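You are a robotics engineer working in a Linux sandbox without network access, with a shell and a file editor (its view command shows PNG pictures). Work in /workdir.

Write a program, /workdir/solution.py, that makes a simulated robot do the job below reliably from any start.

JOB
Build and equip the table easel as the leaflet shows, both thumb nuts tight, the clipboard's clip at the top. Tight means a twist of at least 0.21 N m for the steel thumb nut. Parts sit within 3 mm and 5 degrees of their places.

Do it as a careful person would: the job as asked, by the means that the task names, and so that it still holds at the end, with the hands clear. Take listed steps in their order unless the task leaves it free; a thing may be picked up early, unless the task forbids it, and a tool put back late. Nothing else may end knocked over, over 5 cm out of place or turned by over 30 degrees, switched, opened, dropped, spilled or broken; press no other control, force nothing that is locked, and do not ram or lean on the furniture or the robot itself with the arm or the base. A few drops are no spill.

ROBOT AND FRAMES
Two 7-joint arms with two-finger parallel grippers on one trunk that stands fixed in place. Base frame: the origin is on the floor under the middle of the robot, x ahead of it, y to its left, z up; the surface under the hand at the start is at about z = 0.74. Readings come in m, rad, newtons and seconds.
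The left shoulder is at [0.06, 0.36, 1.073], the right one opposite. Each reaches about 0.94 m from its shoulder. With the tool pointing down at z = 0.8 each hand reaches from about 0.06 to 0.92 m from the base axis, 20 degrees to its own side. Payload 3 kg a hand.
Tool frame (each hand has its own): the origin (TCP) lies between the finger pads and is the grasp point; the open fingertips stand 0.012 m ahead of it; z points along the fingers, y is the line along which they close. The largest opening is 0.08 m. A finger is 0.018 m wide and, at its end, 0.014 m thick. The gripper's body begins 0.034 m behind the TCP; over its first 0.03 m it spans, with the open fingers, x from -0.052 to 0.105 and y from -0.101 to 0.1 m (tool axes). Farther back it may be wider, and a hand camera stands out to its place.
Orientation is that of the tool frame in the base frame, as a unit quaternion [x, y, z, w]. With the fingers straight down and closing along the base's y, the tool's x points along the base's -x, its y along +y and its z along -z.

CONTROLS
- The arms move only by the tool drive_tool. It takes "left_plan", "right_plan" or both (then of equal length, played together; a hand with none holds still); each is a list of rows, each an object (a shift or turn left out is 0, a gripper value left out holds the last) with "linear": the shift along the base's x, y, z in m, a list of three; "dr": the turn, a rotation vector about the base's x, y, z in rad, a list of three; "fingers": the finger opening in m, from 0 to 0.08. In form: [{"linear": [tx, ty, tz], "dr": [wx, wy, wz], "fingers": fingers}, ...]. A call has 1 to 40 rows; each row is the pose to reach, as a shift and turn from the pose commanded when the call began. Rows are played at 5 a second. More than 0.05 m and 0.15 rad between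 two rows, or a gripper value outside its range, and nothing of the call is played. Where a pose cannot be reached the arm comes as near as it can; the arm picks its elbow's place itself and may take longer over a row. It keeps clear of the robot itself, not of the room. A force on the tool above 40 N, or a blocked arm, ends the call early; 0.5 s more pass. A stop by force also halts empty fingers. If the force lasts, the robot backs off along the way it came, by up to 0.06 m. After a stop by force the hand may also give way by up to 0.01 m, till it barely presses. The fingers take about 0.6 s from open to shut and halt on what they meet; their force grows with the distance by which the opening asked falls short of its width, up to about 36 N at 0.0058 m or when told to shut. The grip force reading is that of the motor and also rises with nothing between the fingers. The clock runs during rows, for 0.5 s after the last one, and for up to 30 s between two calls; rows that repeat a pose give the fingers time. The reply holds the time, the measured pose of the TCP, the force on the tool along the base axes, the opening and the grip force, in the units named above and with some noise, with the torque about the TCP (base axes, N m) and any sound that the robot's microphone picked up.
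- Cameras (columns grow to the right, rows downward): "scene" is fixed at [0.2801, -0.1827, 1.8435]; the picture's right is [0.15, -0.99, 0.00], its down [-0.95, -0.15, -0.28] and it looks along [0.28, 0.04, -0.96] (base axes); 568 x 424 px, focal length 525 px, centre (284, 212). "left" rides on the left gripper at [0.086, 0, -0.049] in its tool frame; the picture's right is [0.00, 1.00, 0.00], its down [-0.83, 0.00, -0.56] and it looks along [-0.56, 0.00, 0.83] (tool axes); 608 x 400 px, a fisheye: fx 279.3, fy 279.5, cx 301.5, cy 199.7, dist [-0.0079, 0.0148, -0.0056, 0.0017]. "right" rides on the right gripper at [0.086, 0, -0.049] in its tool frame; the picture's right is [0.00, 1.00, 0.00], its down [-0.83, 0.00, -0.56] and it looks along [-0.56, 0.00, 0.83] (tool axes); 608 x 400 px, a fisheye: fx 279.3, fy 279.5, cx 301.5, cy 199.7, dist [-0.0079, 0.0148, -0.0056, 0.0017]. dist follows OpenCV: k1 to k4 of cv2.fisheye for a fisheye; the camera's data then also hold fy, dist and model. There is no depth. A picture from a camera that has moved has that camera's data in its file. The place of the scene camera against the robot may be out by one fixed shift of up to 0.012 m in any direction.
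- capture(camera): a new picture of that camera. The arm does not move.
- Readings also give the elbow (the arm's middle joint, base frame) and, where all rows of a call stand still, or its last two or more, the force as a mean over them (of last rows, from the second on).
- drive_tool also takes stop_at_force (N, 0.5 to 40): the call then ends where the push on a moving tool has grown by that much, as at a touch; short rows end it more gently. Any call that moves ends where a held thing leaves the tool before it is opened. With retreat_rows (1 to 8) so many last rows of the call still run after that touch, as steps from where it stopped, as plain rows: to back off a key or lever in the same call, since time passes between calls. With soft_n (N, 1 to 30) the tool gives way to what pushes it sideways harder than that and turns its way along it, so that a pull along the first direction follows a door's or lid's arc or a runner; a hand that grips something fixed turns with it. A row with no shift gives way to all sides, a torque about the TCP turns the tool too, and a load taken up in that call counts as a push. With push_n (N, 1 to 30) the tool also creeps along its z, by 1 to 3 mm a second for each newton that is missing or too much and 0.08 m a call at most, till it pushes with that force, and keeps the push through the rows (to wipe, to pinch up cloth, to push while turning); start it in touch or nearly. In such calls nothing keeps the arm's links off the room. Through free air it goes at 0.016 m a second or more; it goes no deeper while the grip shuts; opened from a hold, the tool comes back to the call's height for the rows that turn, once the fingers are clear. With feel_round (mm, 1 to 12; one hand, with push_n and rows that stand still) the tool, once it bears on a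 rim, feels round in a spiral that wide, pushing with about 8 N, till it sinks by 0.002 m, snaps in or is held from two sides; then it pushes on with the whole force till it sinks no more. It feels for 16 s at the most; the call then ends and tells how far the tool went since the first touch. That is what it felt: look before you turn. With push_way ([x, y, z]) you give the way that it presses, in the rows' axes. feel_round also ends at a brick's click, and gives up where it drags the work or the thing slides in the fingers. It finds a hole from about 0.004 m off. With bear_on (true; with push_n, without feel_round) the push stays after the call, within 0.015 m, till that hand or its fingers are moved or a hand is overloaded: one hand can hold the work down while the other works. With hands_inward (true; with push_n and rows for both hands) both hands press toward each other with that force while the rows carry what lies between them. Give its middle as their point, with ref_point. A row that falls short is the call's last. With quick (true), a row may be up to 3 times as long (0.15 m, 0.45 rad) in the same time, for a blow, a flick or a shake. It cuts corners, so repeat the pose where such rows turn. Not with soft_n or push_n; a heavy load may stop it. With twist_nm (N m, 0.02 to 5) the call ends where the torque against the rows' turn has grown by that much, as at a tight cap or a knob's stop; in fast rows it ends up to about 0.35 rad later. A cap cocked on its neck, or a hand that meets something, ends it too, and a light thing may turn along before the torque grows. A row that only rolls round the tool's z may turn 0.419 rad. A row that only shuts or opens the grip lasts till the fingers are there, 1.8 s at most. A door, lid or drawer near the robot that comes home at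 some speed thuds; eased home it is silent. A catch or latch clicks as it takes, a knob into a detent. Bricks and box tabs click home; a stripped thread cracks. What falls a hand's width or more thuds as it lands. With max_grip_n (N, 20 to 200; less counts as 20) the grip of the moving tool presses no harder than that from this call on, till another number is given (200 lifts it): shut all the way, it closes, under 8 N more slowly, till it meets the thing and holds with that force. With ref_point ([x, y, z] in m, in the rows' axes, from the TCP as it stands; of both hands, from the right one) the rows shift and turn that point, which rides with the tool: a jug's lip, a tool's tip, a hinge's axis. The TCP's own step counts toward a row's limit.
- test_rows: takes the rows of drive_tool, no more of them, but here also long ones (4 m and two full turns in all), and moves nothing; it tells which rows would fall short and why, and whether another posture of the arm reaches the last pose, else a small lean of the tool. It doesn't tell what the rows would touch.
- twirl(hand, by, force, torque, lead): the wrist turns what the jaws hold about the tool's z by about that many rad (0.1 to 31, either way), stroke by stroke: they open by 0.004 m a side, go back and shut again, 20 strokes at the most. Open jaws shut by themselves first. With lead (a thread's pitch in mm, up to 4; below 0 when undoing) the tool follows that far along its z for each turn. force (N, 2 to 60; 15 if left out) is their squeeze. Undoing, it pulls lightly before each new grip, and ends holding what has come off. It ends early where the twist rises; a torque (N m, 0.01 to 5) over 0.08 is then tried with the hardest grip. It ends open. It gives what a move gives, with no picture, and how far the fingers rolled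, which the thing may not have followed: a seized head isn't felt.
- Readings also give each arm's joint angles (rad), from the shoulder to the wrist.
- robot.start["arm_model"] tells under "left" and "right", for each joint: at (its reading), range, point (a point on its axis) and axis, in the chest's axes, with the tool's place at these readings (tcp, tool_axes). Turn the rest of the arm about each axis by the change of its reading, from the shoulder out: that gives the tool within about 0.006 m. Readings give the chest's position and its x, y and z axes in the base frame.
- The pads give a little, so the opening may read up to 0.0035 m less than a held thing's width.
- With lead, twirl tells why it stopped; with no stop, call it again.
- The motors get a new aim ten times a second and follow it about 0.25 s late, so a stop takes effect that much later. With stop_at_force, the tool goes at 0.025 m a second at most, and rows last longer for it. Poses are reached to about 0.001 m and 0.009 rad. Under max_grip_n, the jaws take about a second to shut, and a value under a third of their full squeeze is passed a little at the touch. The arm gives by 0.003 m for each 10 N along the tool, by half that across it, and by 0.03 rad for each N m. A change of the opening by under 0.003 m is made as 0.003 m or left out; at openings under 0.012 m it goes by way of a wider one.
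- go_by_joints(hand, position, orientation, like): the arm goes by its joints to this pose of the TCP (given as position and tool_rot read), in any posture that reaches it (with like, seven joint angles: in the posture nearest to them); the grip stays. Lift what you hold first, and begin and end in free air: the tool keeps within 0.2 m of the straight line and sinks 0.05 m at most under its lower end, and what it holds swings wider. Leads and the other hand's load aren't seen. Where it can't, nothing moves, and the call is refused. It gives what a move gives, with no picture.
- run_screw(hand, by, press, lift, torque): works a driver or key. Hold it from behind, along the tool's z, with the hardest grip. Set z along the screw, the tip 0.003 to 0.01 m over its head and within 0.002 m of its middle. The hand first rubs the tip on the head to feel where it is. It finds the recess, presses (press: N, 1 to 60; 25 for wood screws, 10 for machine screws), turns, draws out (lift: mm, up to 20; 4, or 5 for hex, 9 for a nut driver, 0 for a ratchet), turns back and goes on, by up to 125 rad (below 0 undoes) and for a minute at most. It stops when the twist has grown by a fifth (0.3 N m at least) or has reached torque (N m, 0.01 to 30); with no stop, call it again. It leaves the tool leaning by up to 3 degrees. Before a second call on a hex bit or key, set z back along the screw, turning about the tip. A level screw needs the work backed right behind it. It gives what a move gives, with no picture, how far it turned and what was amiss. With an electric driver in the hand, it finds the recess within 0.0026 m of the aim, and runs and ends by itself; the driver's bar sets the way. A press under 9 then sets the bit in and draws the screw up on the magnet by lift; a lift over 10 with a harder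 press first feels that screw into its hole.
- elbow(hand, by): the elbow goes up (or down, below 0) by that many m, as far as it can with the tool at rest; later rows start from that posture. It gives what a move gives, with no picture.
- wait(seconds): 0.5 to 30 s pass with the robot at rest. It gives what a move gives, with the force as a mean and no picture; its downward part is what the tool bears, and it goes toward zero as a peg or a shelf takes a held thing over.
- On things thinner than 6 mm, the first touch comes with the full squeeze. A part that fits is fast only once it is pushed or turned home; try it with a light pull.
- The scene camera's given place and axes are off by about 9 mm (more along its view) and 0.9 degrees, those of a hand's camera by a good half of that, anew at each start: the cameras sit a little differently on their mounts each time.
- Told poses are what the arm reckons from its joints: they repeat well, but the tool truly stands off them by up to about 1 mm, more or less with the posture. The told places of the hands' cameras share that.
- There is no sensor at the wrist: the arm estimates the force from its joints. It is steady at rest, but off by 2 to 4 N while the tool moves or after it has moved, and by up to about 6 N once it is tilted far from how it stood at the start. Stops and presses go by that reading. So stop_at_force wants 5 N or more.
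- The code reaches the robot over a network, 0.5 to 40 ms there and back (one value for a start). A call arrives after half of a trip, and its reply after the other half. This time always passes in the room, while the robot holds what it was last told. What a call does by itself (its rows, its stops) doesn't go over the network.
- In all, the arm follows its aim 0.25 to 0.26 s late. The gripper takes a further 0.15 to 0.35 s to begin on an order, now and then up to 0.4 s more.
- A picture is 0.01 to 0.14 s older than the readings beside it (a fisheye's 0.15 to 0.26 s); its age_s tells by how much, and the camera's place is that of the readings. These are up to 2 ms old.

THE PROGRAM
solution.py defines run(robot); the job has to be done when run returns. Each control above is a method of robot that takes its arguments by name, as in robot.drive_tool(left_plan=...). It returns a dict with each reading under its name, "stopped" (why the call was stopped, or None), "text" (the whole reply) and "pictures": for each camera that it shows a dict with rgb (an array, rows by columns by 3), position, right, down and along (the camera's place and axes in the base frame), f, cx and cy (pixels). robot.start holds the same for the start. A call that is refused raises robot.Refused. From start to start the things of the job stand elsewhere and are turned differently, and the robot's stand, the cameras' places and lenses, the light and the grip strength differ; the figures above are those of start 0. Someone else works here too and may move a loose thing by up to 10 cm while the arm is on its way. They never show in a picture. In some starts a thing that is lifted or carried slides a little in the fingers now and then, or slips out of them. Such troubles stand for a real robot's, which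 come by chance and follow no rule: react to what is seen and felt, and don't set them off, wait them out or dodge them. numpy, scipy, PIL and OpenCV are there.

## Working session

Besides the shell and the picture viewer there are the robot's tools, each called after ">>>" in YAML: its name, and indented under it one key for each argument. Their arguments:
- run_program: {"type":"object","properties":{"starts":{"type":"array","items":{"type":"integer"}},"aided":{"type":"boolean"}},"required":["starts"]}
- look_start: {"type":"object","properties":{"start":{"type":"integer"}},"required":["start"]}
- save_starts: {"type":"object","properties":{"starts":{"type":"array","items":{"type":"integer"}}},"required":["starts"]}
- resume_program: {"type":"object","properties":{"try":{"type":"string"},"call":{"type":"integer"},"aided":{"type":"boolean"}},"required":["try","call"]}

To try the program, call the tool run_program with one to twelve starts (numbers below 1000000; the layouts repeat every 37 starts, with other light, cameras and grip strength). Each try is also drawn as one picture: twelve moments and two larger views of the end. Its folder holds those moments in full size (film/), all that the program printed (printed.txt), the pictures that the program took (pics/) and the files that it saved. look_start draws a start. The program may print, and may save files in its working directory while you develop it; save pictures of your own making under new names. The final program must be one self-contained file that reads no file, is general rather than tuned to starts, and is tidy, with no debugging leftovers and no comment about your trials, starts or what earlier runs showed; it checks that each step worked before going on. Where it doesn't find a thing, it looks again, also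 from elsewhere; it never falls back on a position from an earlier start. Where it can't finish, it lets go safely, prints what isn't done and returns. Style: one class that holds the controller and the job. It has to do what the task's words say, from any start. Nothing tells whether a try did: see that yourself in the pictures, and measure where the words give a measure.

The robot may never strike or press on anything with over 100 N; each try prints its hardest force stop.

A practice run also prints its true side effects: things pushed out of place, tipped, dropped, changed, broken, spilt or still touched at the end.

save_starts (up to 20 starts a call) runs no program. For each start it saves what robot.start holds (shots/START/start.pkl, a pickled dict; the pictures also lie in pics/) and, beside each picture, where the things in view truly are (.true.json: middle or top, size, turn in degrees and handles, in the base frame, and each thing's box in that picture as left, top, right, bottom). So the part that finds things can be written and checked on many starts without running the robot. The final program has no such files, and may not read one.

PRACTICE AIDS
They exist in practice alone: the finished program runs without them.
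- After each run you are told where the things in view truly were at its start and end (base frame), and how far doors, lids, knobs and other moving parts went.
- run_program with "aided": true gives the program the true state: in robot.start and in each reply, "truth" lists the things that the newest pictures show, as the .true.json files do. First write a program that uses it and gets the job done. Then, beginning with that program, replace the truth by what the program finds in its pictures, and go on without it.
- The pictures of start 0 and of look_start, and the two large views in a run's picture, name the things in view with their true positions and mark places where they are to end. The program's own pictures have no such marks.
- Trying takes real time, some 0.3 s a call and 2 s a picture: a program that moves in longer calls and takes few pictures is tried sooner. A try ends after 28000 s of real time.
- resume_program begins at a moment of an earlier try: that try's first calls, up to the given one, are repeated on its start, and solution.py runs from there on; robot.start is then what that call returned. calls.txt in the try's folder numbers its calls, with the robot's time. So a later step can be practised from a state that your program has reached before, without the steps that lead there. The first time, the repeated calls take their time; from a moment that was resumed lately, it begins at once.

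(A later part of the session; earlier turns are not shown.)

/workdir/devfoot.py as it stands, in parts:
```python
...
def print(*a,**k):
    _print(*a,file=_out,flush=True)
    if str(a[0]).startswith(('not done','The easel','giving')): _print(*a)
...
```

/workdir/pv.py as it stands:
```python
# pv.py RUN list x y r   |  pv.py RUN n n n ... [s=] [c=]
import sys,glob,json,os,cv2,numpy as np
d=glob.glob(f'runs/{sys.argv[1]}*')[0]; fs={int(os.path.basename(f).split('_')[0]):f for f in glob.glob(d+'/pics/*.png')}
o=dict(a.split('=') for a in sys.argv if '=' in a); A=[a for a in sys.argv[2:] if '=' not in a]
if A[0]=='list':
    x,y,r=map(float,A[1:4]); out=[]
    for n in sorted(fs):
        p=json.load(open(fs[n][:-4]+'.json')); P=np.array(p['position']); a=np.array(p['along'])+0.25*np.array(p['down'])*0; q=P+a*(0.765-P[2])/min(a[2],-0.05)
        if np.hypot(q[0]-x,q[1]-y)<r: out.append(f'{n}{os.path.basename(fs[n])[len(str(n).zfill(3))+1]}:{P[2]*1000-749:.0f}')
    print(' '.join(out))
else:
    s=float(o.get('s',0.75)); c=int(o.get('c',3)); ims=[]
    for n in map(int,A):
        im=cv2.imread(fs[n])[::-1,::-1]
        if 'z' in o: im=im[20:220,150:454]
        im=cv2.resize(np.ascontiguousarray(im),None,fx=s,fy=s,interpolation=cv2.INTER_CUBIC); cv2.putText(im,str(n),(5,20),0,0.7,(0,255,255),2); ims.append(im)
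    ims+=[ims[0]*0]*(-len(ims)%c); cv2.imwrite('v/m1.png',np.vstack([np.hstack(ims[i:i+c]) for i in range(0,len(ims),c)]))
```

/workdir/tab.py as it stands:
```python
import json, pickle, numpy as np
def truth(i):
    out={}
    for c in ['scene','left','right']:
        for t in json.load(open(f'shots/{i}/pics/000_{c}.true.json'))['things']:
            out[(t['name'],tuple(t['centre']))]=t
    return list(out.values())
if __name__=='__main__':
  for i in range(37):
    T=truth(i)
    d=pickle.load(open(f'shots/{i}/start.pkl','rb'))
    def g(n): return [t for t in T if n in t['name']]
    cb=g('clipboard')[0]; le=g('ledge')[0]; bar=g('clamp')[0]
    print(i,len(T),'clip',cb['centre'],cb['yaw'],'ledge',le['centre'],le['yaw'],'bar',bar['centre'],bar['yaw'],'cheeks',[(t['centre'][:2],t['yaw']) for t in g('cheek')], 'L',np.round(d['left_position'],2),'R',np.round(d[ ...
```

>>> run_program:
  starts: [135,136,137,138,139,140,141,142,143,144,145,146]

```text
start 135: the program ran to its end; ended at 1441 s after 654 calls; force stops 1, the hardest at 40 N; side effects: none; picture: runs/039_start135/film.png
truly, at the start (base frame, m): black clamp bar middle [0.595, 0.2, 0.765], turned -90.0 degrees; lipped easel ledge middle [0.78, 0.2, 0.773], turned -90.0 degrees; easel cheek middle [0.59, -0.435, 0.802], turned -180.0 degrees; easel slat middle [0.655, 0.2, 0.764], turned -90.0 degrees; red stop peg middle [0.559, -0.323, 0.763], turned -9.0 degrees; nylon washer middle [0.531, 0.084, 0.751], turned 96.0 degrees; blue water cup middle [0.483, 0.287, 0.772], turned 176.0 degrees; easel cheek middle [0.52, -0.435, 0.802], turned -180.0 degrees; easel slat middle [0.716, 0.2, 0.764], turned -90.0 degrees; red stop peg middle [0.643, -0.301, 0.763], turned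 -163.0 degrees; nylon washer middle [0.693, 0.223, 0.751], turned 0.0 degrees; yellow water cup middle [0.482, 0.186, 0.772], turned 16.0 degrees; green low-tack tape middle [0.5, -0.025, 0.758], turned 94.0 degrees; sketch clipboard middle [0.72, -0.435, 0.771], turned -90.0 degrees; steel thumb nut middle [0.505, -0.085, 0.757], turned -90.0 degrees; steel thumb nut middle [0.505, -0.147, 0.757], turned -90.0 degrees
truly, at the end (base frame, m): black clamp bar middle [0.778, -0.077, 0.787], turned -91.0 degrees; lipped easel ledge middle [0.585, -0.076, 0.809], turned -91.0 degrees; easel cheek middle [0.686, -0.007, 0.802], turned -90.0 degrees; easel slat middle [0.71, -0.077, 0.845], turned -91.0 degrees; red stop peg middle [0.706, -0.184, 0.855], turned -10.0 degrees; nylon washer middle [0.779, -0.042, 0.795], turned -84.0 degrees; blue water cup middle [0.597, -0.24, 0.776], turned 56.0 degrees; easel cheek middle [0.685, -0.147, 0.801], turned -90.0 degrees; easel slat middle [0.649, -0.077, 0.823], turned -90.0 degrees; red stop peg middle [0.708, 0.03, 0.855], turned -162.0 degrees; nylon washer middle [0.779, -0.112, 0.795], turned 13.0 degrees; yellow water cup middle [0.673, -0.24, 0.776], turned 2.0 degrees; green low-tack tape middle [0.755, -0.241, 0.774], turned 168.0 degrees; sketch clipboard middle [0.642, -0.076, 0.838], turned -91.0 degrees; steel thumb nut middle [0.779, -0.042, 0.806], turned 103.0 degrees; steel thumb nut middle [0.778, -0.112, 0.806], turned -74.0 degrees
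The easel is built and equipped.

start 136: the program ran to its end; ended at 513 s after 191 calls; force stops 0; side effects: easel nut1 is still touched; picture: runs/039_start136/film.png
truly, at the start (base frame, m): black clamp bar middle [0.745, 0.15, 0.765], turned -90.0 degrees; lipped easel ledge middle [0.93, 0.15, 0.773], turned -90.0 degrees; easel cheek middle [0.74, -0.485, 0.802], turned -180.0 degrees; easel slat middle [0.805, 0.15, 0.764], turned -90.0 degrees; red stop peg middle [0.817, -0.367, 0.763], turned -114.0 degrees; nylon washer middle [0.767, 0.069, 0.751], turned -178.0 degrees; blue water cup middle [0.628, 0.276, 0.772], turned 75.0 degrees; easel cheek middle [0.67, -0.485, 0.802], turned -180.0 degrees; easel slat middle [0.866, 0.15, 0.764], turned -90.0 degrees; red stop peg middle [0.636, -0.372, 0.763], turned 24.0 degrees; nylon washer middle [0.672, -0.044, 0.751], turned 53.0 degrees; yellow water cup middle [0.662, 0.178, 0.772], turned -104.0 degrees; green low-tack tape middle [0.665, 0.06, 0.758], turned -90.0 degrees; sketch clipboard middle [0.87, -0.485, 0.771], turned -90.0 degrees; steel thumb nut middle [0.655, -0.135, 0.757], turned -90.0 degrees; steel thumb nut middle [0.607, -0.18, 0.752], turned 105.0 degrees
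truly, at the end (base frame, m): black clamp bar middle [0.743, 0.15, 0.765], turned -93.0 degrees; lipped easel ledge middle [0.93, 0.15, 0.773], turned -90.0 degrees; easel cheek middle [0.836, -0.057, 0.802], turned -90.0 degrees; easel slat middle [0.805, 0.15, 0.764], turned -90.0 degrees; red stop peg middle [0.817, -0.367, 0.763], turned -114.0 degrees; nylon washer middle [0.632, 0.025, 0.751], turned 166.0 degrees; blue water cup middle [0.628, 0.276, 0.772], turned 75.0 degrees; easel cheek middle [0.835, -0.197, 0.802], turned -90.0 degrees; easel slat middle [0.866, 0.15, 0.764], turned -90.0 degrees; red stop peg middle [0.636, -0.372, 0.763], turned 24.0 degrees; nylon washer middle [0.741, -0.106, 0.767], turned 84.0 degrees; yellow water cup middle [0.662, 0.178, 0.772], turned -104.0 degrees; green low-tack tape middle [0.646, 0.08, 0.758], turned -90.0 degrees; sketch clipboard middle [0.87, -0.485, 0.771], turned -90.0 degrees; steel thumb nut middle [0.754, -0.15, 0.773], turned -149.0 degrees; steel thumb nut middle [0.626, -0.529, 0.97], turned 102.0 degrees
trouble: the washer isn't seen in the hand
trouble: the right hand has no free way
trouble: the right hand has no free way
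trouble: the right hand has no free way
trouble: the right hand has no free way
trouble: the right hand has no free way
trouble: the right hand has no free way
trouble: the right hand has no free way
trouble: the right hand has no free way
trouble: the right hand has no free way
giving up: a step failed too often
trouble: the right hand has no free way
not done: clamp bar, left washer, right washer, left nut, right nut, middle slat, top slat, ledge, left peg, right peg, clipboard, tape, yellow cup, blue cup

start 137: the program ran to its end; ended at 1321 s after 578 calls; force stops 0; side effects: none; picture: runs/039_start137/film.png
truly, at the start (base frame, m): black clamp bar middle [0.595, 0.2, 0.765], turned -90.0 degrees; lipped easel ledge middle [0.78, 0.2, 0.773], turned -90.0 degrees; easel cheek middle [0.59, -0.435, 0.802], turned 180.0 degrees; easel slat middle [0.655, 0.2, 0.764], turned -90.0 degrees; red stop peg middle [0.646, -0.313, 0.763], turned 164.0 degrees; nylon washer middle [0.482, 0.188, 0.751], turned -111.0 degrees; blue water cup middle [0.501, 0.324, 0.772], turned -143.0 degrees; easel cheek middle [0.52, -0.435, 0.802], turned 180.0 degrees; easel slat middle [0.716, 0.2, 0.764], turned -90.0 degrees; red stop peg middle [0.53, -0.294, 0.763], turned -124.0 degrees; nylon washer middle [0.511, 0.009, 0.751], turned -69.0 degrees; yellow water cup middle [0.504, 0.25, 0.772], turned 0.0 degrees; green low-tack tape middle [0.515, 0.11, 0.758], turned -90.0 degrees; sketch clipboard middle [0.72, -0.435, 0.771], turned -90.0 degrees; steel thumb nut middle [0.505, -0.085, 0.757], turned -90.0 degrees; steel thumb nut middle [0.467, -0.14, 0.757], turned -79.0 degrees
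truly, at the end (base frame, m): black clamp bar middle [0.777, -0.076, 0.787], turned -90.0 degrees; lipped easel ledge middle [0.584, -0.076, 0.809], turned -90.0 degrees; easel cheek middle [0.685, -0.006, 0.802], turned -90.0 degrees; easel slat middle [0.71, -0.076, 0.846], turned -90.0 degrees; red stop peg middle [0.707, 0.031, 0.855], turned 163.0 degrees; nylon washer middle [0.777, -0.111, 0.795], turned -96.0 degrees; blue water cup middle [0.597, -0.24, 0.776], turned -99.0 degrees; easel cheek middle [0.685, -0.145, 0.801], turned -90.0 degrees; easel slat middle [0.648, -0.076, 0.823], turned -90.0 degrees; red stop peg middle [0.706, -0.183, 0.854], turned -122.0 degrees; nylon washer middle [0.778, -0.041, 0.795], turned 111.0 degrees; yellow water cup middle [0.672, -0.24, 0.776], turned 0.0 degrees; green low-tack tape middle [0.754, -0.24, 0.774], turned -90.0 degrees; sketch clipboard middle [0.641, -0.075, 0.838], turned -90.0 degrees; steel thumb nut middle [0.777, -0.041, 0.806], turned 106.0 degrees; steel thumb nut middle [0.777, -0.111, 0.806], turned -10.0 degrees
The easel is built and equipped.

start 138: the program ran to its end; ended at 1424 s after 635 calls; force stops 0; side effects: none; picture: runs/039_start138/film.png
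truly, at the start (base frame, m): black clamp bar middle [0.595, 0.3, 0.765], turned -90.0 degrees; lipped easel ledge middle [0.78, 0.3, 0.773], turned -90.0 degrees; easel cheek middle [0.59, -0.335, 0.802], turned -180.0 degrees; easel slat middle [0.655, 0.3, 0.764], turned -90.0 degrees; red stop peg middle [0.473, -0.218, 0.763], turned -151.0 degrees; nylon washer middle [0.681, 0.274, 0.751], turned -22.0 degrees; blue water cup middle [0.485, 0.417, 0.772], turned -159.0 degrees; easel cheek middle [0.52, -0.335, 0.802], turned -180.0 degrees; easel slat middle [0.716, 0.3, 0.764], turned -90.0 degrees; red stop peg middle [0.488, -0.263, 0.763], turned -133.0 degrees; nylon washer middle [0.5, 0.146, 0.751], turned -43.0 degrees; yellow water cup middle [0.515, 0.302, 0.772], turned -90.0 degrees; green low-tack tape middle [0.486, 0.23, 0.758], turned -70.0 degrees; sketch clipboard middle [0.72, -0.335, 0.771], turned -90.0 degrees; steel thumb nut middle [0.521, 0.013, 0.757], turned 76.0 degrees; steel thumb nut middle [0.486, -0.087, 0.757], turned 162.0 degrees
truly, at the end (base frame, m): black clamp bar middle [0.778, 0.021, 0.787], turned -91.0 degrees; lipped easel ledge middle [0.586, 0.022, 0.809], turned -91.0 degrees; easel cheek middle [0.687, 0.092, 0.802], turned -90.0 degrees; easel slat middle [0.711, 0.022, 0.845], turned -91.0 degrees; red stop peg middle [0.706, -0.084, 0.855], turned -150.0 degrees; nylon washer middle [0.778, -0.013, 0.795], turned 127.0 degrees; blue water cup middle [0.597, -0.14, 0.776], turned 80.0 degrees; easel cheek middle [0.685, -0.048, 0.801], turned -90.0 degrees; easel slat middle [0.649, 0.023, 0.823], turned -91.0 degrees; red stop peg middle [0.708, 0.129, 0.855], turned -178.0 degrees; nylon washer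 middle [0.779, 0.056, 0.795], turned 137.0 degrees; yellow water cup middle [0.673, -0.142, 0.776], turned -61.0 degrees; green low-tack tape middle [0.755, -0.141, 0.774], turned -115.0 degrees; sketch clipboard middle [0.642, 0.022, 0.838], turned -91.0 degrees; steel thumb nut middle [0.779, 0.057, 0.806], turned 137.0 degrees; steel thumb nut middle [0.779, -0.013, 0.806], turned -49.0 degrees
The easel is built and equipped.

start 139: the program ran to its end; ended at 1613 s after 739 calls; force stops 0; side effects: none; picture: runs/039_start139/film.png
truly, at the start (base frame, m): black clamp bar middle [0.695, 0.2, 0.765], turned -90.0 degrees; lipped easel ledge middle [0.88, 0.2, 0.773], turned -90.0 degrees; easel cheek middle [0.69, -0.435, 0.802], turned 180.0 degrees; easel slat middle [0.755, 0.2, 0.764], turned -90.0 degrees; red stop peg middle [0.581, -0.366, 0.763], turned 77.0 degrees; nylon washer middle [0.714, 0.078, 0.751], turned 96.0 degrees; blue water cup middle [0.604, 0.35, 0.768], turned -150.0 degrees; easel cheek middle [0.62, -0.435, 0.802], turned 180.0 degrees; easel slat middle [0.816, 0.2, 0.764], turned -90.0 degrees; red stop peg middle [0.663, -0.303, 0.763], turned 154.0 degrees; nylon washer middle [0.62, 0.079, 0.751], turned 105.0 degrees; yellow water cup middle [0.638, 0.243, 0.772], turned -69.0 degrees; green low-tack tape middle [0.624, 0.136, 0.758], turned 179.0 degrees; sketch clipboard middle [0.82, -0.435, 0.771], turned -90.0 degrees; steel thumb nut middle [0.605, -0.085, 0.757], turned -90.0 degrees; steel thumb nut middle [0.608, -0.183, 0.757], turned -145.0 degrees
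truly, at the end (base frame, m): black clamp bar middle [0.88, -0.077, 0.787], turned -90.0 degrees; lipped easel ledge middle [0.687, -0.077, 0.809], turned -90.0 degrees; easel cheek middle [0.787, -0.008, 0.802], turned -90.0 degrees; easel slat middle [0.75, -0.078, 0.823], turned -90.0 degrees; red stop peg middle [0.808, -0.184, 0.855], turned 92.0 degrees; nylon washer middle [0.88, -0.043, 0.795], turned 130.0 degrees; blue water cup middle [0.7, -0.242, 0.776], turned 122.0 degrees; easel cheek middle [0.787, -0.148, 0.801], turned -90.0 degrees; easel slat middle [0.812, -0.078, 0.845], turned -90.0 degrees; red stop peg middle [0.808, 0.029, 0.855], turned 123.0 degrees; yellow water cup middle [0.775, -0.242, 0.776], turned -69.0 degrees; green low-tack tape middle [0.857, -0.242, 0.774], turned 179.0 degrees; sketch clipboard middle [0.743, -0.078, 0.838], turned -90.0 degrees; steel thumb nut middle [0.88, -0.113, 0.806], turned 44.0 degrees; steel thumb nut middle [0.88, -0.043, 0.806], turned 136.0 degrees; yellow painting smock middle [0.989, 0.482, 0.772], its own corners (two of the hem, then the upper outer ends) [[0.984, 0.561, 0.741], [0.994, 0.489, 0.741], [0.891, 0.433, 0.741], [1.066, 0.537, 0.741]], the middle of its top edge [0.967, 0.399, 0.745], 20% lying open
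trouble: the washer wasn't caught
trouble: the washer wasn't caught
trouble: the washer isn't where it was
trouble: the ledge isn't where it was
The easel is built and equipped.

start 140: the program ran to its end; ended at 1569 s after 747 calls; force stops 0; side effects: none; picture: runs/039_start140/film.png
truly, at the start (base frame, m): black clamp bar middle [0.695, 0.2, 0.765], turned -90.0 degrees; lipped easel ledge middle [0.88, 0.2, 0.773], turned -90.0 degrees; easel cheek middle [0.69, -0.435, 0.802], turned -180.0 degrees; easel slat middle [0.755, 0.2, 0.764], turned -90.0 degrees; red stop peg middle [0.691, -0.297, 0.763], turned 73.0 degrees; nylon washer middle [0.605, 0.03, 0.751], turned -90.0 degrees; blue water cup middle [0.633, 0.327, 0.772], turned -102.0 degrees; easel cheek middle [0.62, -0.435, 0.802], turned -180.0 degrees; easel slat middle [0.816, 0.2, 0.764], turned -90.0 degrees; red stop peg middle [0.725, -0.337, 0.763], turned -57.0 degrees; nylon washer middle [0.605, -0.025, 0.751], turned -90.0 degrees; yellow water cup middle [0.61, 0.192, 0.772], turned -81.0 degrees; green low-tack tape middle [0.615, 0.11, 0.758], turned -90.0 degrees; sketch clipboard middle [0.82, -0.435, 0.771], turned -90.0 degrees; steel thumb nut middle [0.605, -0.085, 0.757], turned -90.0 degrees; steel thumb nut middle [0.605, -0.147, 0.757], turned -90.0 degrees
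truly, at the end (base frame, m): black clamp bar middle [0.878, -0.078, 0.787], turned -90.0 degrees; lipped easel ledge middle [0.685, -0.078, 0.809], turned -90.0 degrees; easel cheek middle [0.786, -0.008, 0.802], turned -91.0 degrees; easel slat middle [0.749, -0.079, 0.823], turned -90.0 degrees; red stop peg middle [0.807, 0.029, 0.855], turned 14.0 degrees; blue water cup middle [0.698, -0.242, 0.776], turned -146.0 degrees; easel cheek middle [0.785, -0.148, 0.801], turned -90.0 degrees; easel slat middle [0.811, -0.078, 0.845], turned -90.0 degrees; red stop peg middle [0.806, -0.185, 0.855], turned -60.0 degrees; nylon washer middle [0.878, -0.113, 0.795], turned -74.0 degrees; yellow water cup middle [0.773, -0.243, 0.776], turned -36.0 degrees; green low-tack tape middle [0.855, -0.243, 0.774], turned -16.0 degrees; sketch clipboard middle [0.742, -0.078, 0.838], turned -90.0 degrees; steel thumb nut middle [0.879, -0.114, 0.806], turned -99.0 degrees; steel thumb nut middle [0.879, -0.044, 0.806], turned -164.0 degrees; yellow painting smock middle [0.989, 0.482, 0.772], its own corners (two of the hem, then the upper outer ends) [[0.984, 0.561, 0.741], [0.994, 0.489, 0.741], [0.891, 0.433, 0.741], [1.066, 0.537, 0.741]], the middle of its top edge [0.967, 0.399, 0.745], 20% lying open
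The easel is built and equipped.

start 141: the program ran to its end; ended at 1374 s after 590 calls; force stops 0; side effects: none; picture: runs/039_start141/film.png
truly, at the start (base frame, m): black clamp bar middle [0.545, 0.25, 0.765], turned -90.0 degrees; lipped easel ledge middle [0.73, 0.25, 0.773], turned -90.0 degrees; easel cheek middle [0.54, -0.385, 0.802], turned -180.0 degrees; easel slat middle [0.605, 0.25, 0.764], turned -90.0 degrees; red stop peg middle [0.513, -0.247, 0.763], turned -102.0 degrees; nylon washer middle [0.485, 0.066, 0.751], turned 35.0 degrees; blue water cup middle [0.405, 0.315, 0.77], turned -149.0 degrees; easel cheek middle [0.47, -0.385, 0.802], turned -180.0 degrees; easel slat middle [0.666, 0.25, 0.764], turned -90.0 degrees; red stop peg middle [0.498, -0.289, 0.763], turned 48.0 degrees; nylon washer middle [0.441, 0.016, 0.751], turned -117.0 degrees; yellow water cup middle [0.488, 0.236, 0.772], turned 6.0 degrees; green low-tack tape middle [0.465, 0.16, 0.758], turned -90.0 degrees; sketch clipboard middle [0.67, -0.385, 0.771], turned -90.0 degrees; steel thumb nut middle [0.455, -0.035, 0.757], turned -90.0 degrees; steel thumb nut middle [0.407, -0.18, 0.752], turned -109.0 degrees
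truly, at the end (base frame, m): black clamp bar middle [0.728, -0.026, 0.787], turned -89.0 degrees; lipped easel ledge middle [0.535, -0.027, 0.809], turned -90.0 degrees; easel cheek middle [0.635, 0.043, 0.802], turned -90.0 degrees; easel slat middle [0.66, -0.027, 0.845], turned -90.0 degrees; red stop peg middle [0.656, 0.08, 0.855], turned -115.0 degrees; nylon washer middle [0.729, 0.008, 0.795], turned -157.0 degrees; blue water cup middle [0.549, -0.192, 0.776], turned -89.0 degrees; easel cheek middle [0.636, -0.097, 0.801], turned -90.0 degrees; easel slat middle [0.599, -0.028, 0.823], turned -90.0 degrees; red stop peg middle [0.657, -0.134, 0.855], turned 49.0 degrees; nylon washer middle [0.729, -0.062, 0.795], turned 70.0 degrees; yellow water cup middle [0.625, -0.192, 0.776], turned 21.0 degrees; green low-tack tape middle [0.707, -0.191, 0.774], turned -90.0 degrees; sketch clipboard middle [0.592, -0.027, 0.838], turned -90.0 degrees; steel thumb nut middle [0.728, 0.008, 0.806], turned -74.0 degrees; steel thumb nut middle [0.728, -0.062, 0.806], turned -71.0 degrees
The easel is built and equipped.

start 142: the program ran to its end; ended at 1382 s after 637 calls; force stops 0; side effects: none; picture: runs/039_start142/film.png
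truly, at the start (base frame, m): black clamp bar middle [0.595, 0.15, 0.765], turned -90.0 degrees; lipped easel ledge middle [0.78, 0.15, 0.773], turned -90.0 degrees; easel cheek middle [0.59, -0.485, 0.802], turned -180.0 degrees; easel slat middle [0.655, 0.15, 0.764], turned -90.0 degrees; red stop peg middle [0.477, -0.364, 0.763], turned -16.0 degrees; nylon washer middle [0.54, 0.188, 0.751], turned -179.0 degrees; blue water cup middle [0.531, 0.263, 0.772], turned -7.0 degrees; easel cheek middle [0.52, -0.485, 0.802], turned -180.0 degrees; easel slat middle [0.716, 0.15, 0.764], turned -90.0 degrees; red stop peg middle [0.628, -0.377, 0.763], turned -180.0 degrees; nylon washer middle [0.617, 0.024, 0.751], turned -179.0 degrees; yellow water cup middle [0.856, 0.201, 0.763], turned 136.0 degrees; green low-tack tape middle [0.507, 0.122, 0.758], turned 10.0 degrees; sketch clipboard middle [0.72, -0.485, 0.771], turned -90.0 degrees; steel thumb nut middle [0.521, -0.093, 0.757], turned -34.0 degrees; steel thumb nut middle [0.494, -0.232, 0.757], turned 125.0 degrees
truly, at the end (base frame, m): black clamp bar middle [0.778, -0.126, 0.787], turned -90.0 degrees; lipped easel ledge middle [0.585, -0.127, 0.809], turned -90.0 degrees; easel cheek middle [0.685, -0.056, 0.802], turned -90.0 degrees; easel slat middle [0.648, -0.126, 0.823], turned -90.0 degrees; red stop peg middle [0.706, -0.234, 0.854], turned -16.0 degrees; nylon washer middle [0.779, -0.161, 0.795], turned -149.0 degrees; blue water cup middle [0.531, 0.263, 0.772], turned -7.0 degrees; easel cheek middle [0.685, -0.196, 0.801], turned -90.0 degrees; easel slat middle [0.71, -0.127, 0.845], turned -90.0 degrees; red stop peg middle [0.707, -0.019, 0.855], turned -179.0 degrees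; nylon washer middle [0.778, -0.091, 0.795], turned -60.0 degrees; yellow water cup middle [0.945, 0.181, 0.763], turned 137.0 degrees; green low-tack tape middle [0.755, -0.29, 0.774], turned 10.0 degrees; sketch clipboard middle [0.641, -0.127, 0.838], turned -90.0 degrees; steel thumb nut middle [0.778, -0.091, 0.806], turned -5.0 degrees; steel thumb nut middle [0.778, -0.161, 0.806], turned 110.0 degrees
trouble: the yellow cup is out of reach wherever the plate stands
trouble: the yellow cup is out of reach wherever the plate stands
trouble: the yellow cup is out of reach wherever the plate stands
trouble: the yellow cup is out of reach wherever the plate stands
trouble: the yellow cup is out of reach wherever the plate stands
trouble: the yellow cup is out of reach wherever the plate stands
trouble: the yellow cup is out of reach wherever the plate stands
trouble: the yellow cup is out of reach wherever the plate stands
trouble: the yellow cup is out of reach wherever the plate stands
trouble: the yellow cup is out of reach wherever the plate stands
giving up: a step failed too often
not done: yellow cup, blue cup

start 143: the program ran to its end; ended at 1509 s after 696 calls; force stops 0; side effects: none; picture: runs/039_start143/film.png
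truly, at the start (base frame, m): black clamp bar middle [0.595, 0.25, 0.765], turned -90.0 degrees; lipped easel ledge middle [0.78, 0.25, 0.773], turned -90.0 degrees; easel cheek middle [0.59, -0.385, 0.802], turned -180.0 degrees; easel slat middle [0.655, 0.25, 0.764], turned -90.0 degrees; red stop peg middle [0.702, -0.252, 0.763], turned -38.0 degrees; nylon washer middle [0.517, 0.064, 0.751], turned -21.0 degrees; blue water cup middle [0.494, 0.351, 0.772], turned -134.0 degrees; easel cheek middle [0.52, -0.385, 0.802], turned -180.0 degrees; easel slat middle [0.716, 0.25, 0.764], turned -90.0 degrees; red stop peg middle [0.746, -0.266, 0.763], turned -116.0 degrees; nylon washer middle [0.681, 0.182, 0.751], turned 64.0 degrees; yellow water cup middle [0.498, 0.236, 0.772], turned -64.0 degrees; green low-tack tape middle [0.515, 0.16, 0.758], turned -90.0 degrees; sketch clipboard middle [0.72, -0.385, 0.771], turned -90.0 degrees; steel thumb nut middle [0.505, -0.035, 0.757], turned -90.0 degrees; steel thumb nut middle [0.466, -0.094, 0.757], turned 42.0 degrees
truly, at the end (base frame, m): black clamp bar middle [0.777, -0.026, 0.787], turned -90.0 degrees; lipped easel ledge middle [0.584, -0.026, 0.809], turned -90.0 degrees; easel cheek middle [0.685, 0.043, 0.802], turned -90.0 degrees; easel slat middle [0.71, -0.026, 0.845], turned -90.0 degrees; red stop peg middle [0.706, 0.081, 0.855], turned -39.0 degrees; nylon washer middle [0.778, -0.061, 0.795], turned -35.0 degrees; blue water cup middle [0.597, -0.19, 0.776], turned 46.0 degrees; easel cheek middle [0.684, -0.096, 0.801], turned -90.0 degrees; easel slat middle [0.648, -0.027, 0.823], turned -90.0 degrees; red stop peg middle [0.705, -0.134, 0.855], turned -72.0 degrees; nylon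 washer middle [0.778, 0.009, 0.795], turned -100.0 degrees; yellow water cup middle [0.673, -0.19, 0.776], turned -17.0 degrees; green low-tack tape middle [0.755, -0.189, 0.774], turned -90.0 degrees; sketch clipboard middle [0.641, -0.026, 0.838], turned -90.0 degrees; steel thumb nut middle [0.778, 0.009, 0.806], turned 86.0 degrees; steel thumb nut middle [0.778, -0.061, 0.806], turned 144.0 degrees
The easel is built and equipped.

start 144: the program ran to its end; ended at 1429 s after 652 calls; force stops 0; side effects: none; picture: runs/039_start144/film.png
truly, at the start (base frame, m): black clamp bar middle [0.645, 0.1, 0.765], turned -90.0 degrees; lipped easel ledge middle [0.83, 0.1, 0.773], turned -90.0 degrees; easel cheek middle [0.64, -0.535, 0.802], turned -180.0 degrees; easel slat middle [0.705, 0.1, 0.764], turned -90.0 degrees; red stop peg middle [0.829, -0.415, 0.763], turned 55.0 degrees; nylon washer middle [0.569, -0.09, 0.751], turned 44.0 degrees; blue water cup middle [0.501, 0.204, 0.769], turned 53.0 degrees; easel cheek middle [0.57, -0.535, 0.802], turned -180.0 degrees; easel slat middle [0.766, 0.1, 0.764], turned -90.0 degrees; red stop peg middle [0.521, -0.464, 0.763], turned -93.0 degrees; nylon washer middle [0.74, 0.1, 0.751], turned -79.0 degrees; yellow water cup middle [0.565, 0.102, 0.772], turned -90.0 degrees; green low-tack tape middle [0.565, 0.01, 0.758], turned -90.0 degrees; sketch clipboard middle [0.77, -0.535, 0.771], turned -90.0 degrees; steel thumb nut middle [0.534, -0.14, 0.757], turned 168.0 degrees; steel thumb nut middle [0.555, -0.247, 0.757], turned -90.0 degrees
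truly, at the end (base frame, m): black clamp bar middle [0.828, -0.178, 0.787], turned -91.0 degrees; lipped easel ledge middle [0.635, -0.177, 0.809], turned -90.0 degrees; easel cheek middle [0.736, -0.107, 0.802], turned -90.0 degrees; easel slat middle [0.698, -0.178, 0.823], turned -91.0 degrees; red stop peg middle [0.755, -0.284, 0.855], turned -38.0 degrees; nylon washer middle [0.829, -0.143, 0.795], turned -117.0 degrees; blue water cup middle [0.647, -0.341, 0.776], turned -53.0 degrees; easel cheek middle [0.735, -0.248, 0.801], turned -90.0 degrees; easel slat middle [0.76, -0.177, 0.845], turned -90.0 degrees; red stop peg middle [0.757, -0.07, 0.855], turned -77.0 degrees; nylon washer middle [0.828, -0.213, 0.795], turned -37.0 degrees; yellow water cup middle [0.723, -0.341, 0.776], turned -180.0 degrees; green low-tack tape middle [0.805, -0.342, 0.774], turned -105.0 degrees; sketch clipboard middle [0.692, -0.177, 0.839], turned -90.0 degrees; steel thumb nut middle [0.828, -0.143, 0.806], turned -9.0 degrees; steel thumb nut middle [0.828, -0.213, 0.806], turned -36.0 degrees
The easel is built and equipped.

start 145: the program ran to its end; ended at 1619 s after 765 calls; force stops 0; side effects: none; picture: runs/039_start145/film.png
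truly, at the start (base frame, m): black clamp bar middle [0.595, 0.2, 0.765], turned -90.0 degrees; lipped easel ledge middle [0.78, 0.2, 0.773], turned -90.0 degrees; easel cheek middle [0.59, -0.435, 0.802], turned 180.0 degrees; easel slat middle [0.655, 0.2, 0.764], turned -90.0 degrees; red stop peg middle [0.561, -0.379, 0.763], turned 16.0 degrees; nylon washer middle [0.497, 0.261, 0.751], turned 4.0 degrees; blue water cup middle [0.455, 0.32, 0.77], turned 131.0 degrees; easel cheek middle [0.52, -0.435, 0.802], turned 180.0 degrees; easel slat middle [0.716, 0.2, 0.764], turned -90.0 degrees; red stop peg middle [0.626, -0.318, 0.763], turned -68.0 degrees; nylon washer middle [0.505, -0.025, 0.751], turned -90.0 degrees; yellow water cup middle [0.539, 0.186, 0.772], turned 95.0 degrees; green low-tack tape middle [0.515, 0.11, 0.758], turned -90.0 degrees; sketch clipboard middle [0.72, -0.435, 0.771], turned -90.0 degrees; steel thumb nut middle [0.505, -0.085, 0.757], turned -90.0 degrees; steel thumb nut middle [0.505, -0.147, 0.757], turned -90.0 degrees
truly, at the end (base frame, m): black clamp bar middle [0.779, -0.076, 0.787], turned 90.0 degrees; lipped easel ledge middle [0.586, -0.077, 0.809], turned -90.0 degrees; easel cheek middle [0.687, -0.007, 0.801], turned -90.0 degrees; easel slat middle [0.712, -0.077, 0.845], turned -90.0 degrees; red stop peg middle [0.707, -0.183, 0.855], turned 16.0 degrees; nylon washer middle [0.78, -0.112, 0.795], turned 6.0 degrees; blue water cup middle [0.599, -0.242, 0.776], turned 119.0 degrees; easel cheek middle [0.686, -0.147, 0.802], turned -90.0 degrees; easel slat middle [0.649, -0.077, 0.823], turned -90.0 degrees; red stop peg middle [0.708, 0.031, 0.854], turned -70.0 degrees; nylon washer middle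 [0.779, -0.041, 0.795], turned 119.0 degrees; yellow water cup middle [0.675, -0.241, 0.776], turned 36.0 degrees; green low-tack tape middle [0.757, -0.241, 0.774], turned -90.0 degrees; sketch clipboard middle [0.643, -0.077, 0.839], turned -90.0 degrees; steel thumb nut middle [0.779, -0.112, 0.806], turned -76.0 degrees; steel thumb nut middle [0.779, -0.042, 0.806], turned -64.0 degrees
trouble: the cheek slid in the fingers
trouble: the left cheek didn't go into its seat
trouble: the nut slipped out of the fingers
trouble: the peg wasn't caught
The easel is built and equipped.

start 146: the program ran to its end; ended at 1486 s after 690 calls; force stops 0; side effects: none; picture: runs/039_start146/film.png
truly, at the start (base frame, m): black clamp bar middle [0.645, 0.25, 0.765], turned -90.0 degrees; lipped easel ledge middle [0.83, 0.25, 0.773], turned -90.0 degrees; easel cheek middle [0.64, -0.385, 0.802], turned -180.0 degrees; easel slat middle [0.705, 0.25, 0.764], turned -90.0 degrees; red stop peg middle [0.669, -0.28, 0.763], turned -147.0 degrees; nylon washer middle [0.539, 0.021, 0.751], turned -176.0 degrees; blue water cup middle [0.506, 0.37, 0.77], turned 111.0 degrees; easel cheek middle [0.57, -0.385, 0.802], turned -180.0 degrees; easel slat middle [0.766, 0.25, 0.764], turned -90.0 degrees; red stop peg middle [0.74, -0.267, 0.763], turned 164.0 degrees; nylon washer middle [0.65, 0.122, 0.751], turned -112.0 degrees; yellow water cup middle [0.577, 0.237, 0.772], turned -144.0 degrees; green low-tack tape middle [0.575, 0.153, 0.758], turned -101.0 degrees; sketch clipboard middle [0.77, -0.385, 0.771], turned -90.0 degrees; steel thumb nut middle [0.572, -0.038, 0.757], turned -98.0 degrees; steel thumb nut middle [0.57, -0.124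, 0.757], turned -33.0 degrees
truly, at the end (base frame, m): black clamp bar middle [0.828, -0.028, 0.787], turned -90.0 degrees; lipped easel ledge middle [0.636, -0.027, 0.809], turned -90.0 degrees; easel cheek middle [0.736, 0.042, 0.802], turned -90.0 degrees; easel slat middle [0.699, -0.027, 0.823], turned -90.0 degrees; red stop peg middle [0.757, -0.135, 0.854], turned -104.0 degrees; nylon washer middle [0.829, -0.063, 0.795], turned -148.0 degrees; blue water cup middle [0.647, -0.191, 0.776], turned -34.0 degrees; easel cheek middle [0.736, -0.097, 0.801], turned -90.0 degrees; easel slat middle [0.761, -0.028, 0.845], turned -90.0 degrees; red stop peg middle [0.757, 0.079, 0.855], turned 164.0 degrees; yellow water cup middle [0.724, -0.192, 0.776], turned -128.0 degrees; green low-tack tape middle [0.806, -0.191, 0.774], turned 34.0 degrees; sketch clipboard middle [0.692, -0.028, 0.838], turned -90.0 degrees; steel thumb nut middle [0.829, 0.007, 0.806], turned -75.0 degrees; steel thumb nut middle [0.829, -0.063, 0.806], turned 33.0 degrees; yellow painting smock middle [0.939, 0.532, 0.772], its own corners (two of the hem, then the upper outer ends) [[0.934, 0.611, 0.741], [0.944, 0.539, 0.741], [0.841, 0.483, 0.741], [1.016, 0.587, 0.741]], the middle of its top edge [0.917, 0.449, 0.745], 20% lying open
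trouble: the tape isn't where it was
The easel is built and equipped.
```

View /workdir/runs/039_start142/film.png

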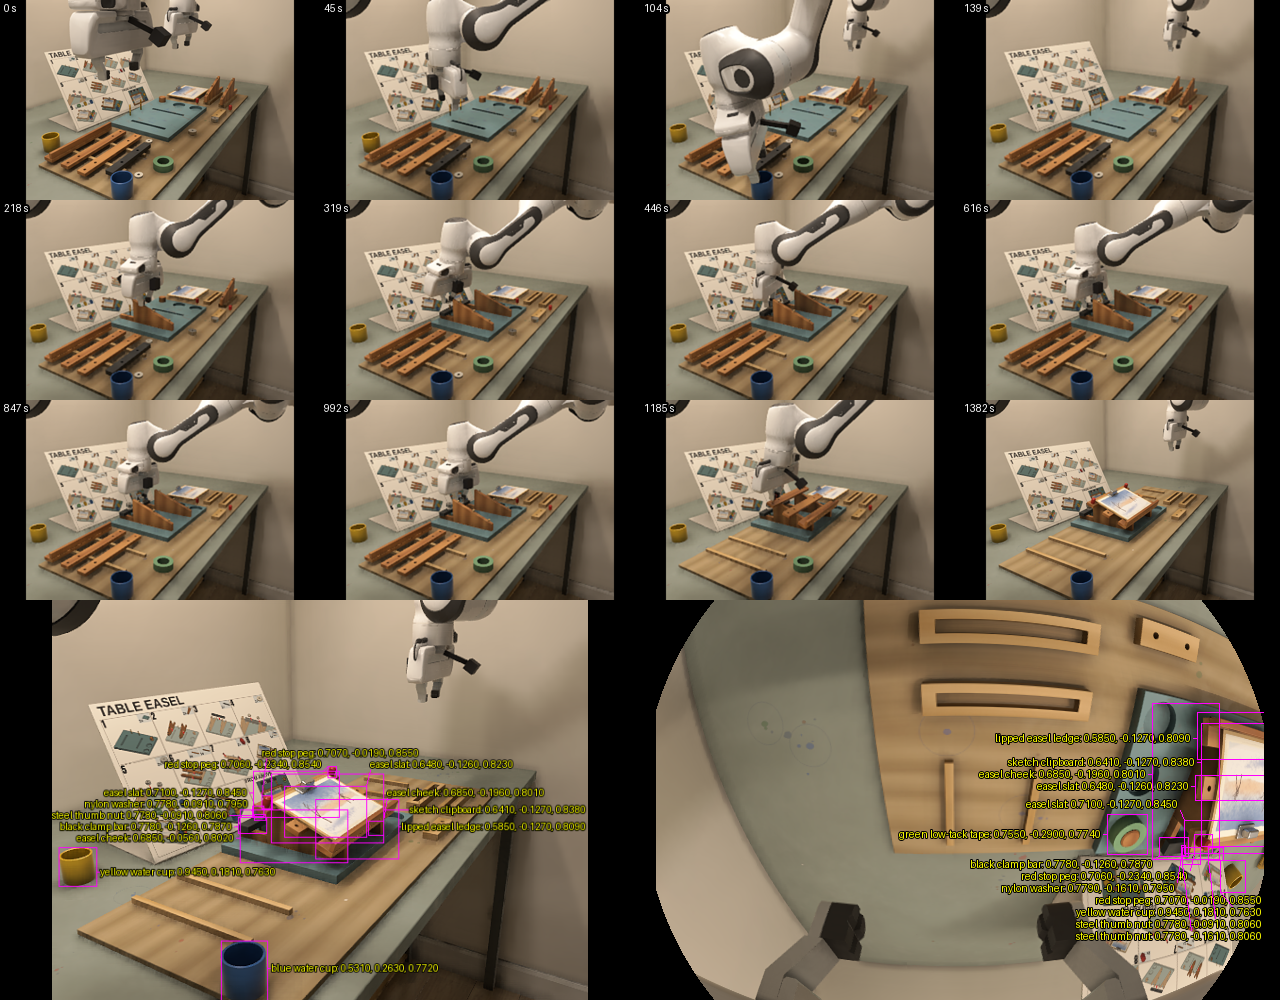

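```bash
cd /workdir; python pv.py 039_start136 list 0.7 -0.1 0.6; awk '{printf "%s:%s%.1f ", $1, substr($4,1,1), $2-p} {p=$2}' runs/039_start136/calls.txt | cut -c 700-; python - <<'E'
from tab import truth
import json,glob
for i in range(37):
    for t in truth(i):
        if any(k in t['name'] for k in ('cup','tape','peg','nut','washer')) and t['tilt']>5: print(i,t['name'],t['centre'],t['tilt'],end=' | ')
E
```

```text
0r:323 3l:359 4r:359 8l:158 11l:115 15r:198 18r:197 20r:192 23r:192 25r:192 29l:190 32l:190 36r:192 38r:272 43l:119 45l:119 48l:121 51l:140 54l:139 56l:139 60r:182 66r:168 69r:182 71r:165 73r:165 75r:150 79r:181 81r:169 87r:152 90r:166 92r:150 94r:150 96r:150 101r:135 104r:168 106r:95 112r:78 114r:92 120r:110 122r:97 128r:79 130r:78 135r:96 139l:78 141l:120 148l:62 150l:62 152l:60 158l:77 160l:96 165l:78 168l:77 173l:95 177r:100 182r:84 184r:97 190r:115 192r:62 197r:47 200r:47 202r:47 205r:47 207r:47 210r:47 212r:47 215r:47 217r:47 220r:47 223r:47
9:d1.7 90:d1.9 91:c0.1 92:d5.6 93:c0.0 94:d1.1 95:d2.1 96:d1.5 97:d1.8 98:c0.0 99:d6.9 100:c0.0 101:d0.9 102:d2.1 103:d2.0 104:d2.0 105:c0.0 106:d1.7 107:c0.0 108:d1.1 109:d2.1 110:d1.3 111:d1.8 112:c0.0 113:d6.3 114:d5.1 115:c0.1 116:d2.5 117:c0.0 118:d2.5 119:d0.9 120:d2.1 121:d1.5 122:d1.8 123:c0.0 124:d1.2 125:c0.0 126:d6.0 127:c0.0 128:d1.2 129:d2.1 130:d1.3 131:d1.7 132:c0.0 133:d6.6 134:c0.0 135:d0.9 136:d2.1 137:d1.6 138:d1.9 139:c0.0 140:d4.6 141:c0.0 142:d1.2 143:d2.1 144:d1.1 145:d1.7 146:c0.0 147:d8.1 148:d7.2 149:c0.0 150:d0.9 151:d2.2 152:d1.5 153:d1.7 154:c0.0 155:d6.2 156:c0.0 157:d1.1 158:d2.1 159:d1.6 160:d1.7 161:c0.0 162:d5.5 163:c0.1 164:d0.9 165:d2.1 166:d1.5 167:d1.9 168:c0.1 169:d15.3 170:c0.0 171:d13.9 172:c0.0 173:d13.8 174:c0.0 175:d14.2 176:c0.0 177:d13.9 178:c0.0 179:d13.6 180:c0.0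 181:d14.6 182:c0.0 183:d13.3 184:c0.0 185:d13.0 186:c0.0 187:d1.4 188:d1.1 189:c0.0 190:d27.8 191:d1.0 
0 blue water cup [0.541, 0.3, 0.769] 16 | 1 blue water cup [0.552, 0.284, 0.769] 19 | 1 steel thumb nut [0.555, -0.221, 0.75] 14 | 2 blue water cup [0.556, 0.306, 0.77] 24 | 4 blue water cup [0.488, 0.344, 0.77] 24 | 5 blue water cup [0.516, 0.399, 0.769] 17 | 7 blue water cup [0.664, 0.349, 0.769] 18 | 9 steel thumb nut [0.449, -0.155, 0.753] 90 | 11 blue water cup [0.502, 0.404, 0.769] 18 | 13 blue water cup [0.481, 0.349, 0.769] 18 | 13 steel thumb nut [0.455, -0.206, 0.75] 14 | 15 steel thumb nut [0.5, -0.271, 0.753] 90 | 16 blue water cup [0.566, 0.349, 0.769] 18 | 16 red stop peg [0.584, -0.247, 0.756] 90 | 16 steel thumb nut [0.504, -0.132, 0.751] 33 | 17 steel thumb nut [0.457, -0.143, 0.752] 53 | 19 blue water cup [0.673, 0.297, 0.769] 19 | 25 steel thumb nut [0.607, -0.18, 0.752] 52 | 28 blue water cup [0.604, 0.35, 0.768] 16 | 30 blue water cup [0.405, 0.315, 0.77] 22 | 30 steel thumb nut [0.407, -0.18, 0.752] 53 | 33 blue water cup [0.501, 0.204, 0.769] 18 | 34 blue water cup [0.455, 0.32, 0.77] 21 | 35 blue water cup [0.506, 0.37, 0.77] 23 | 
```

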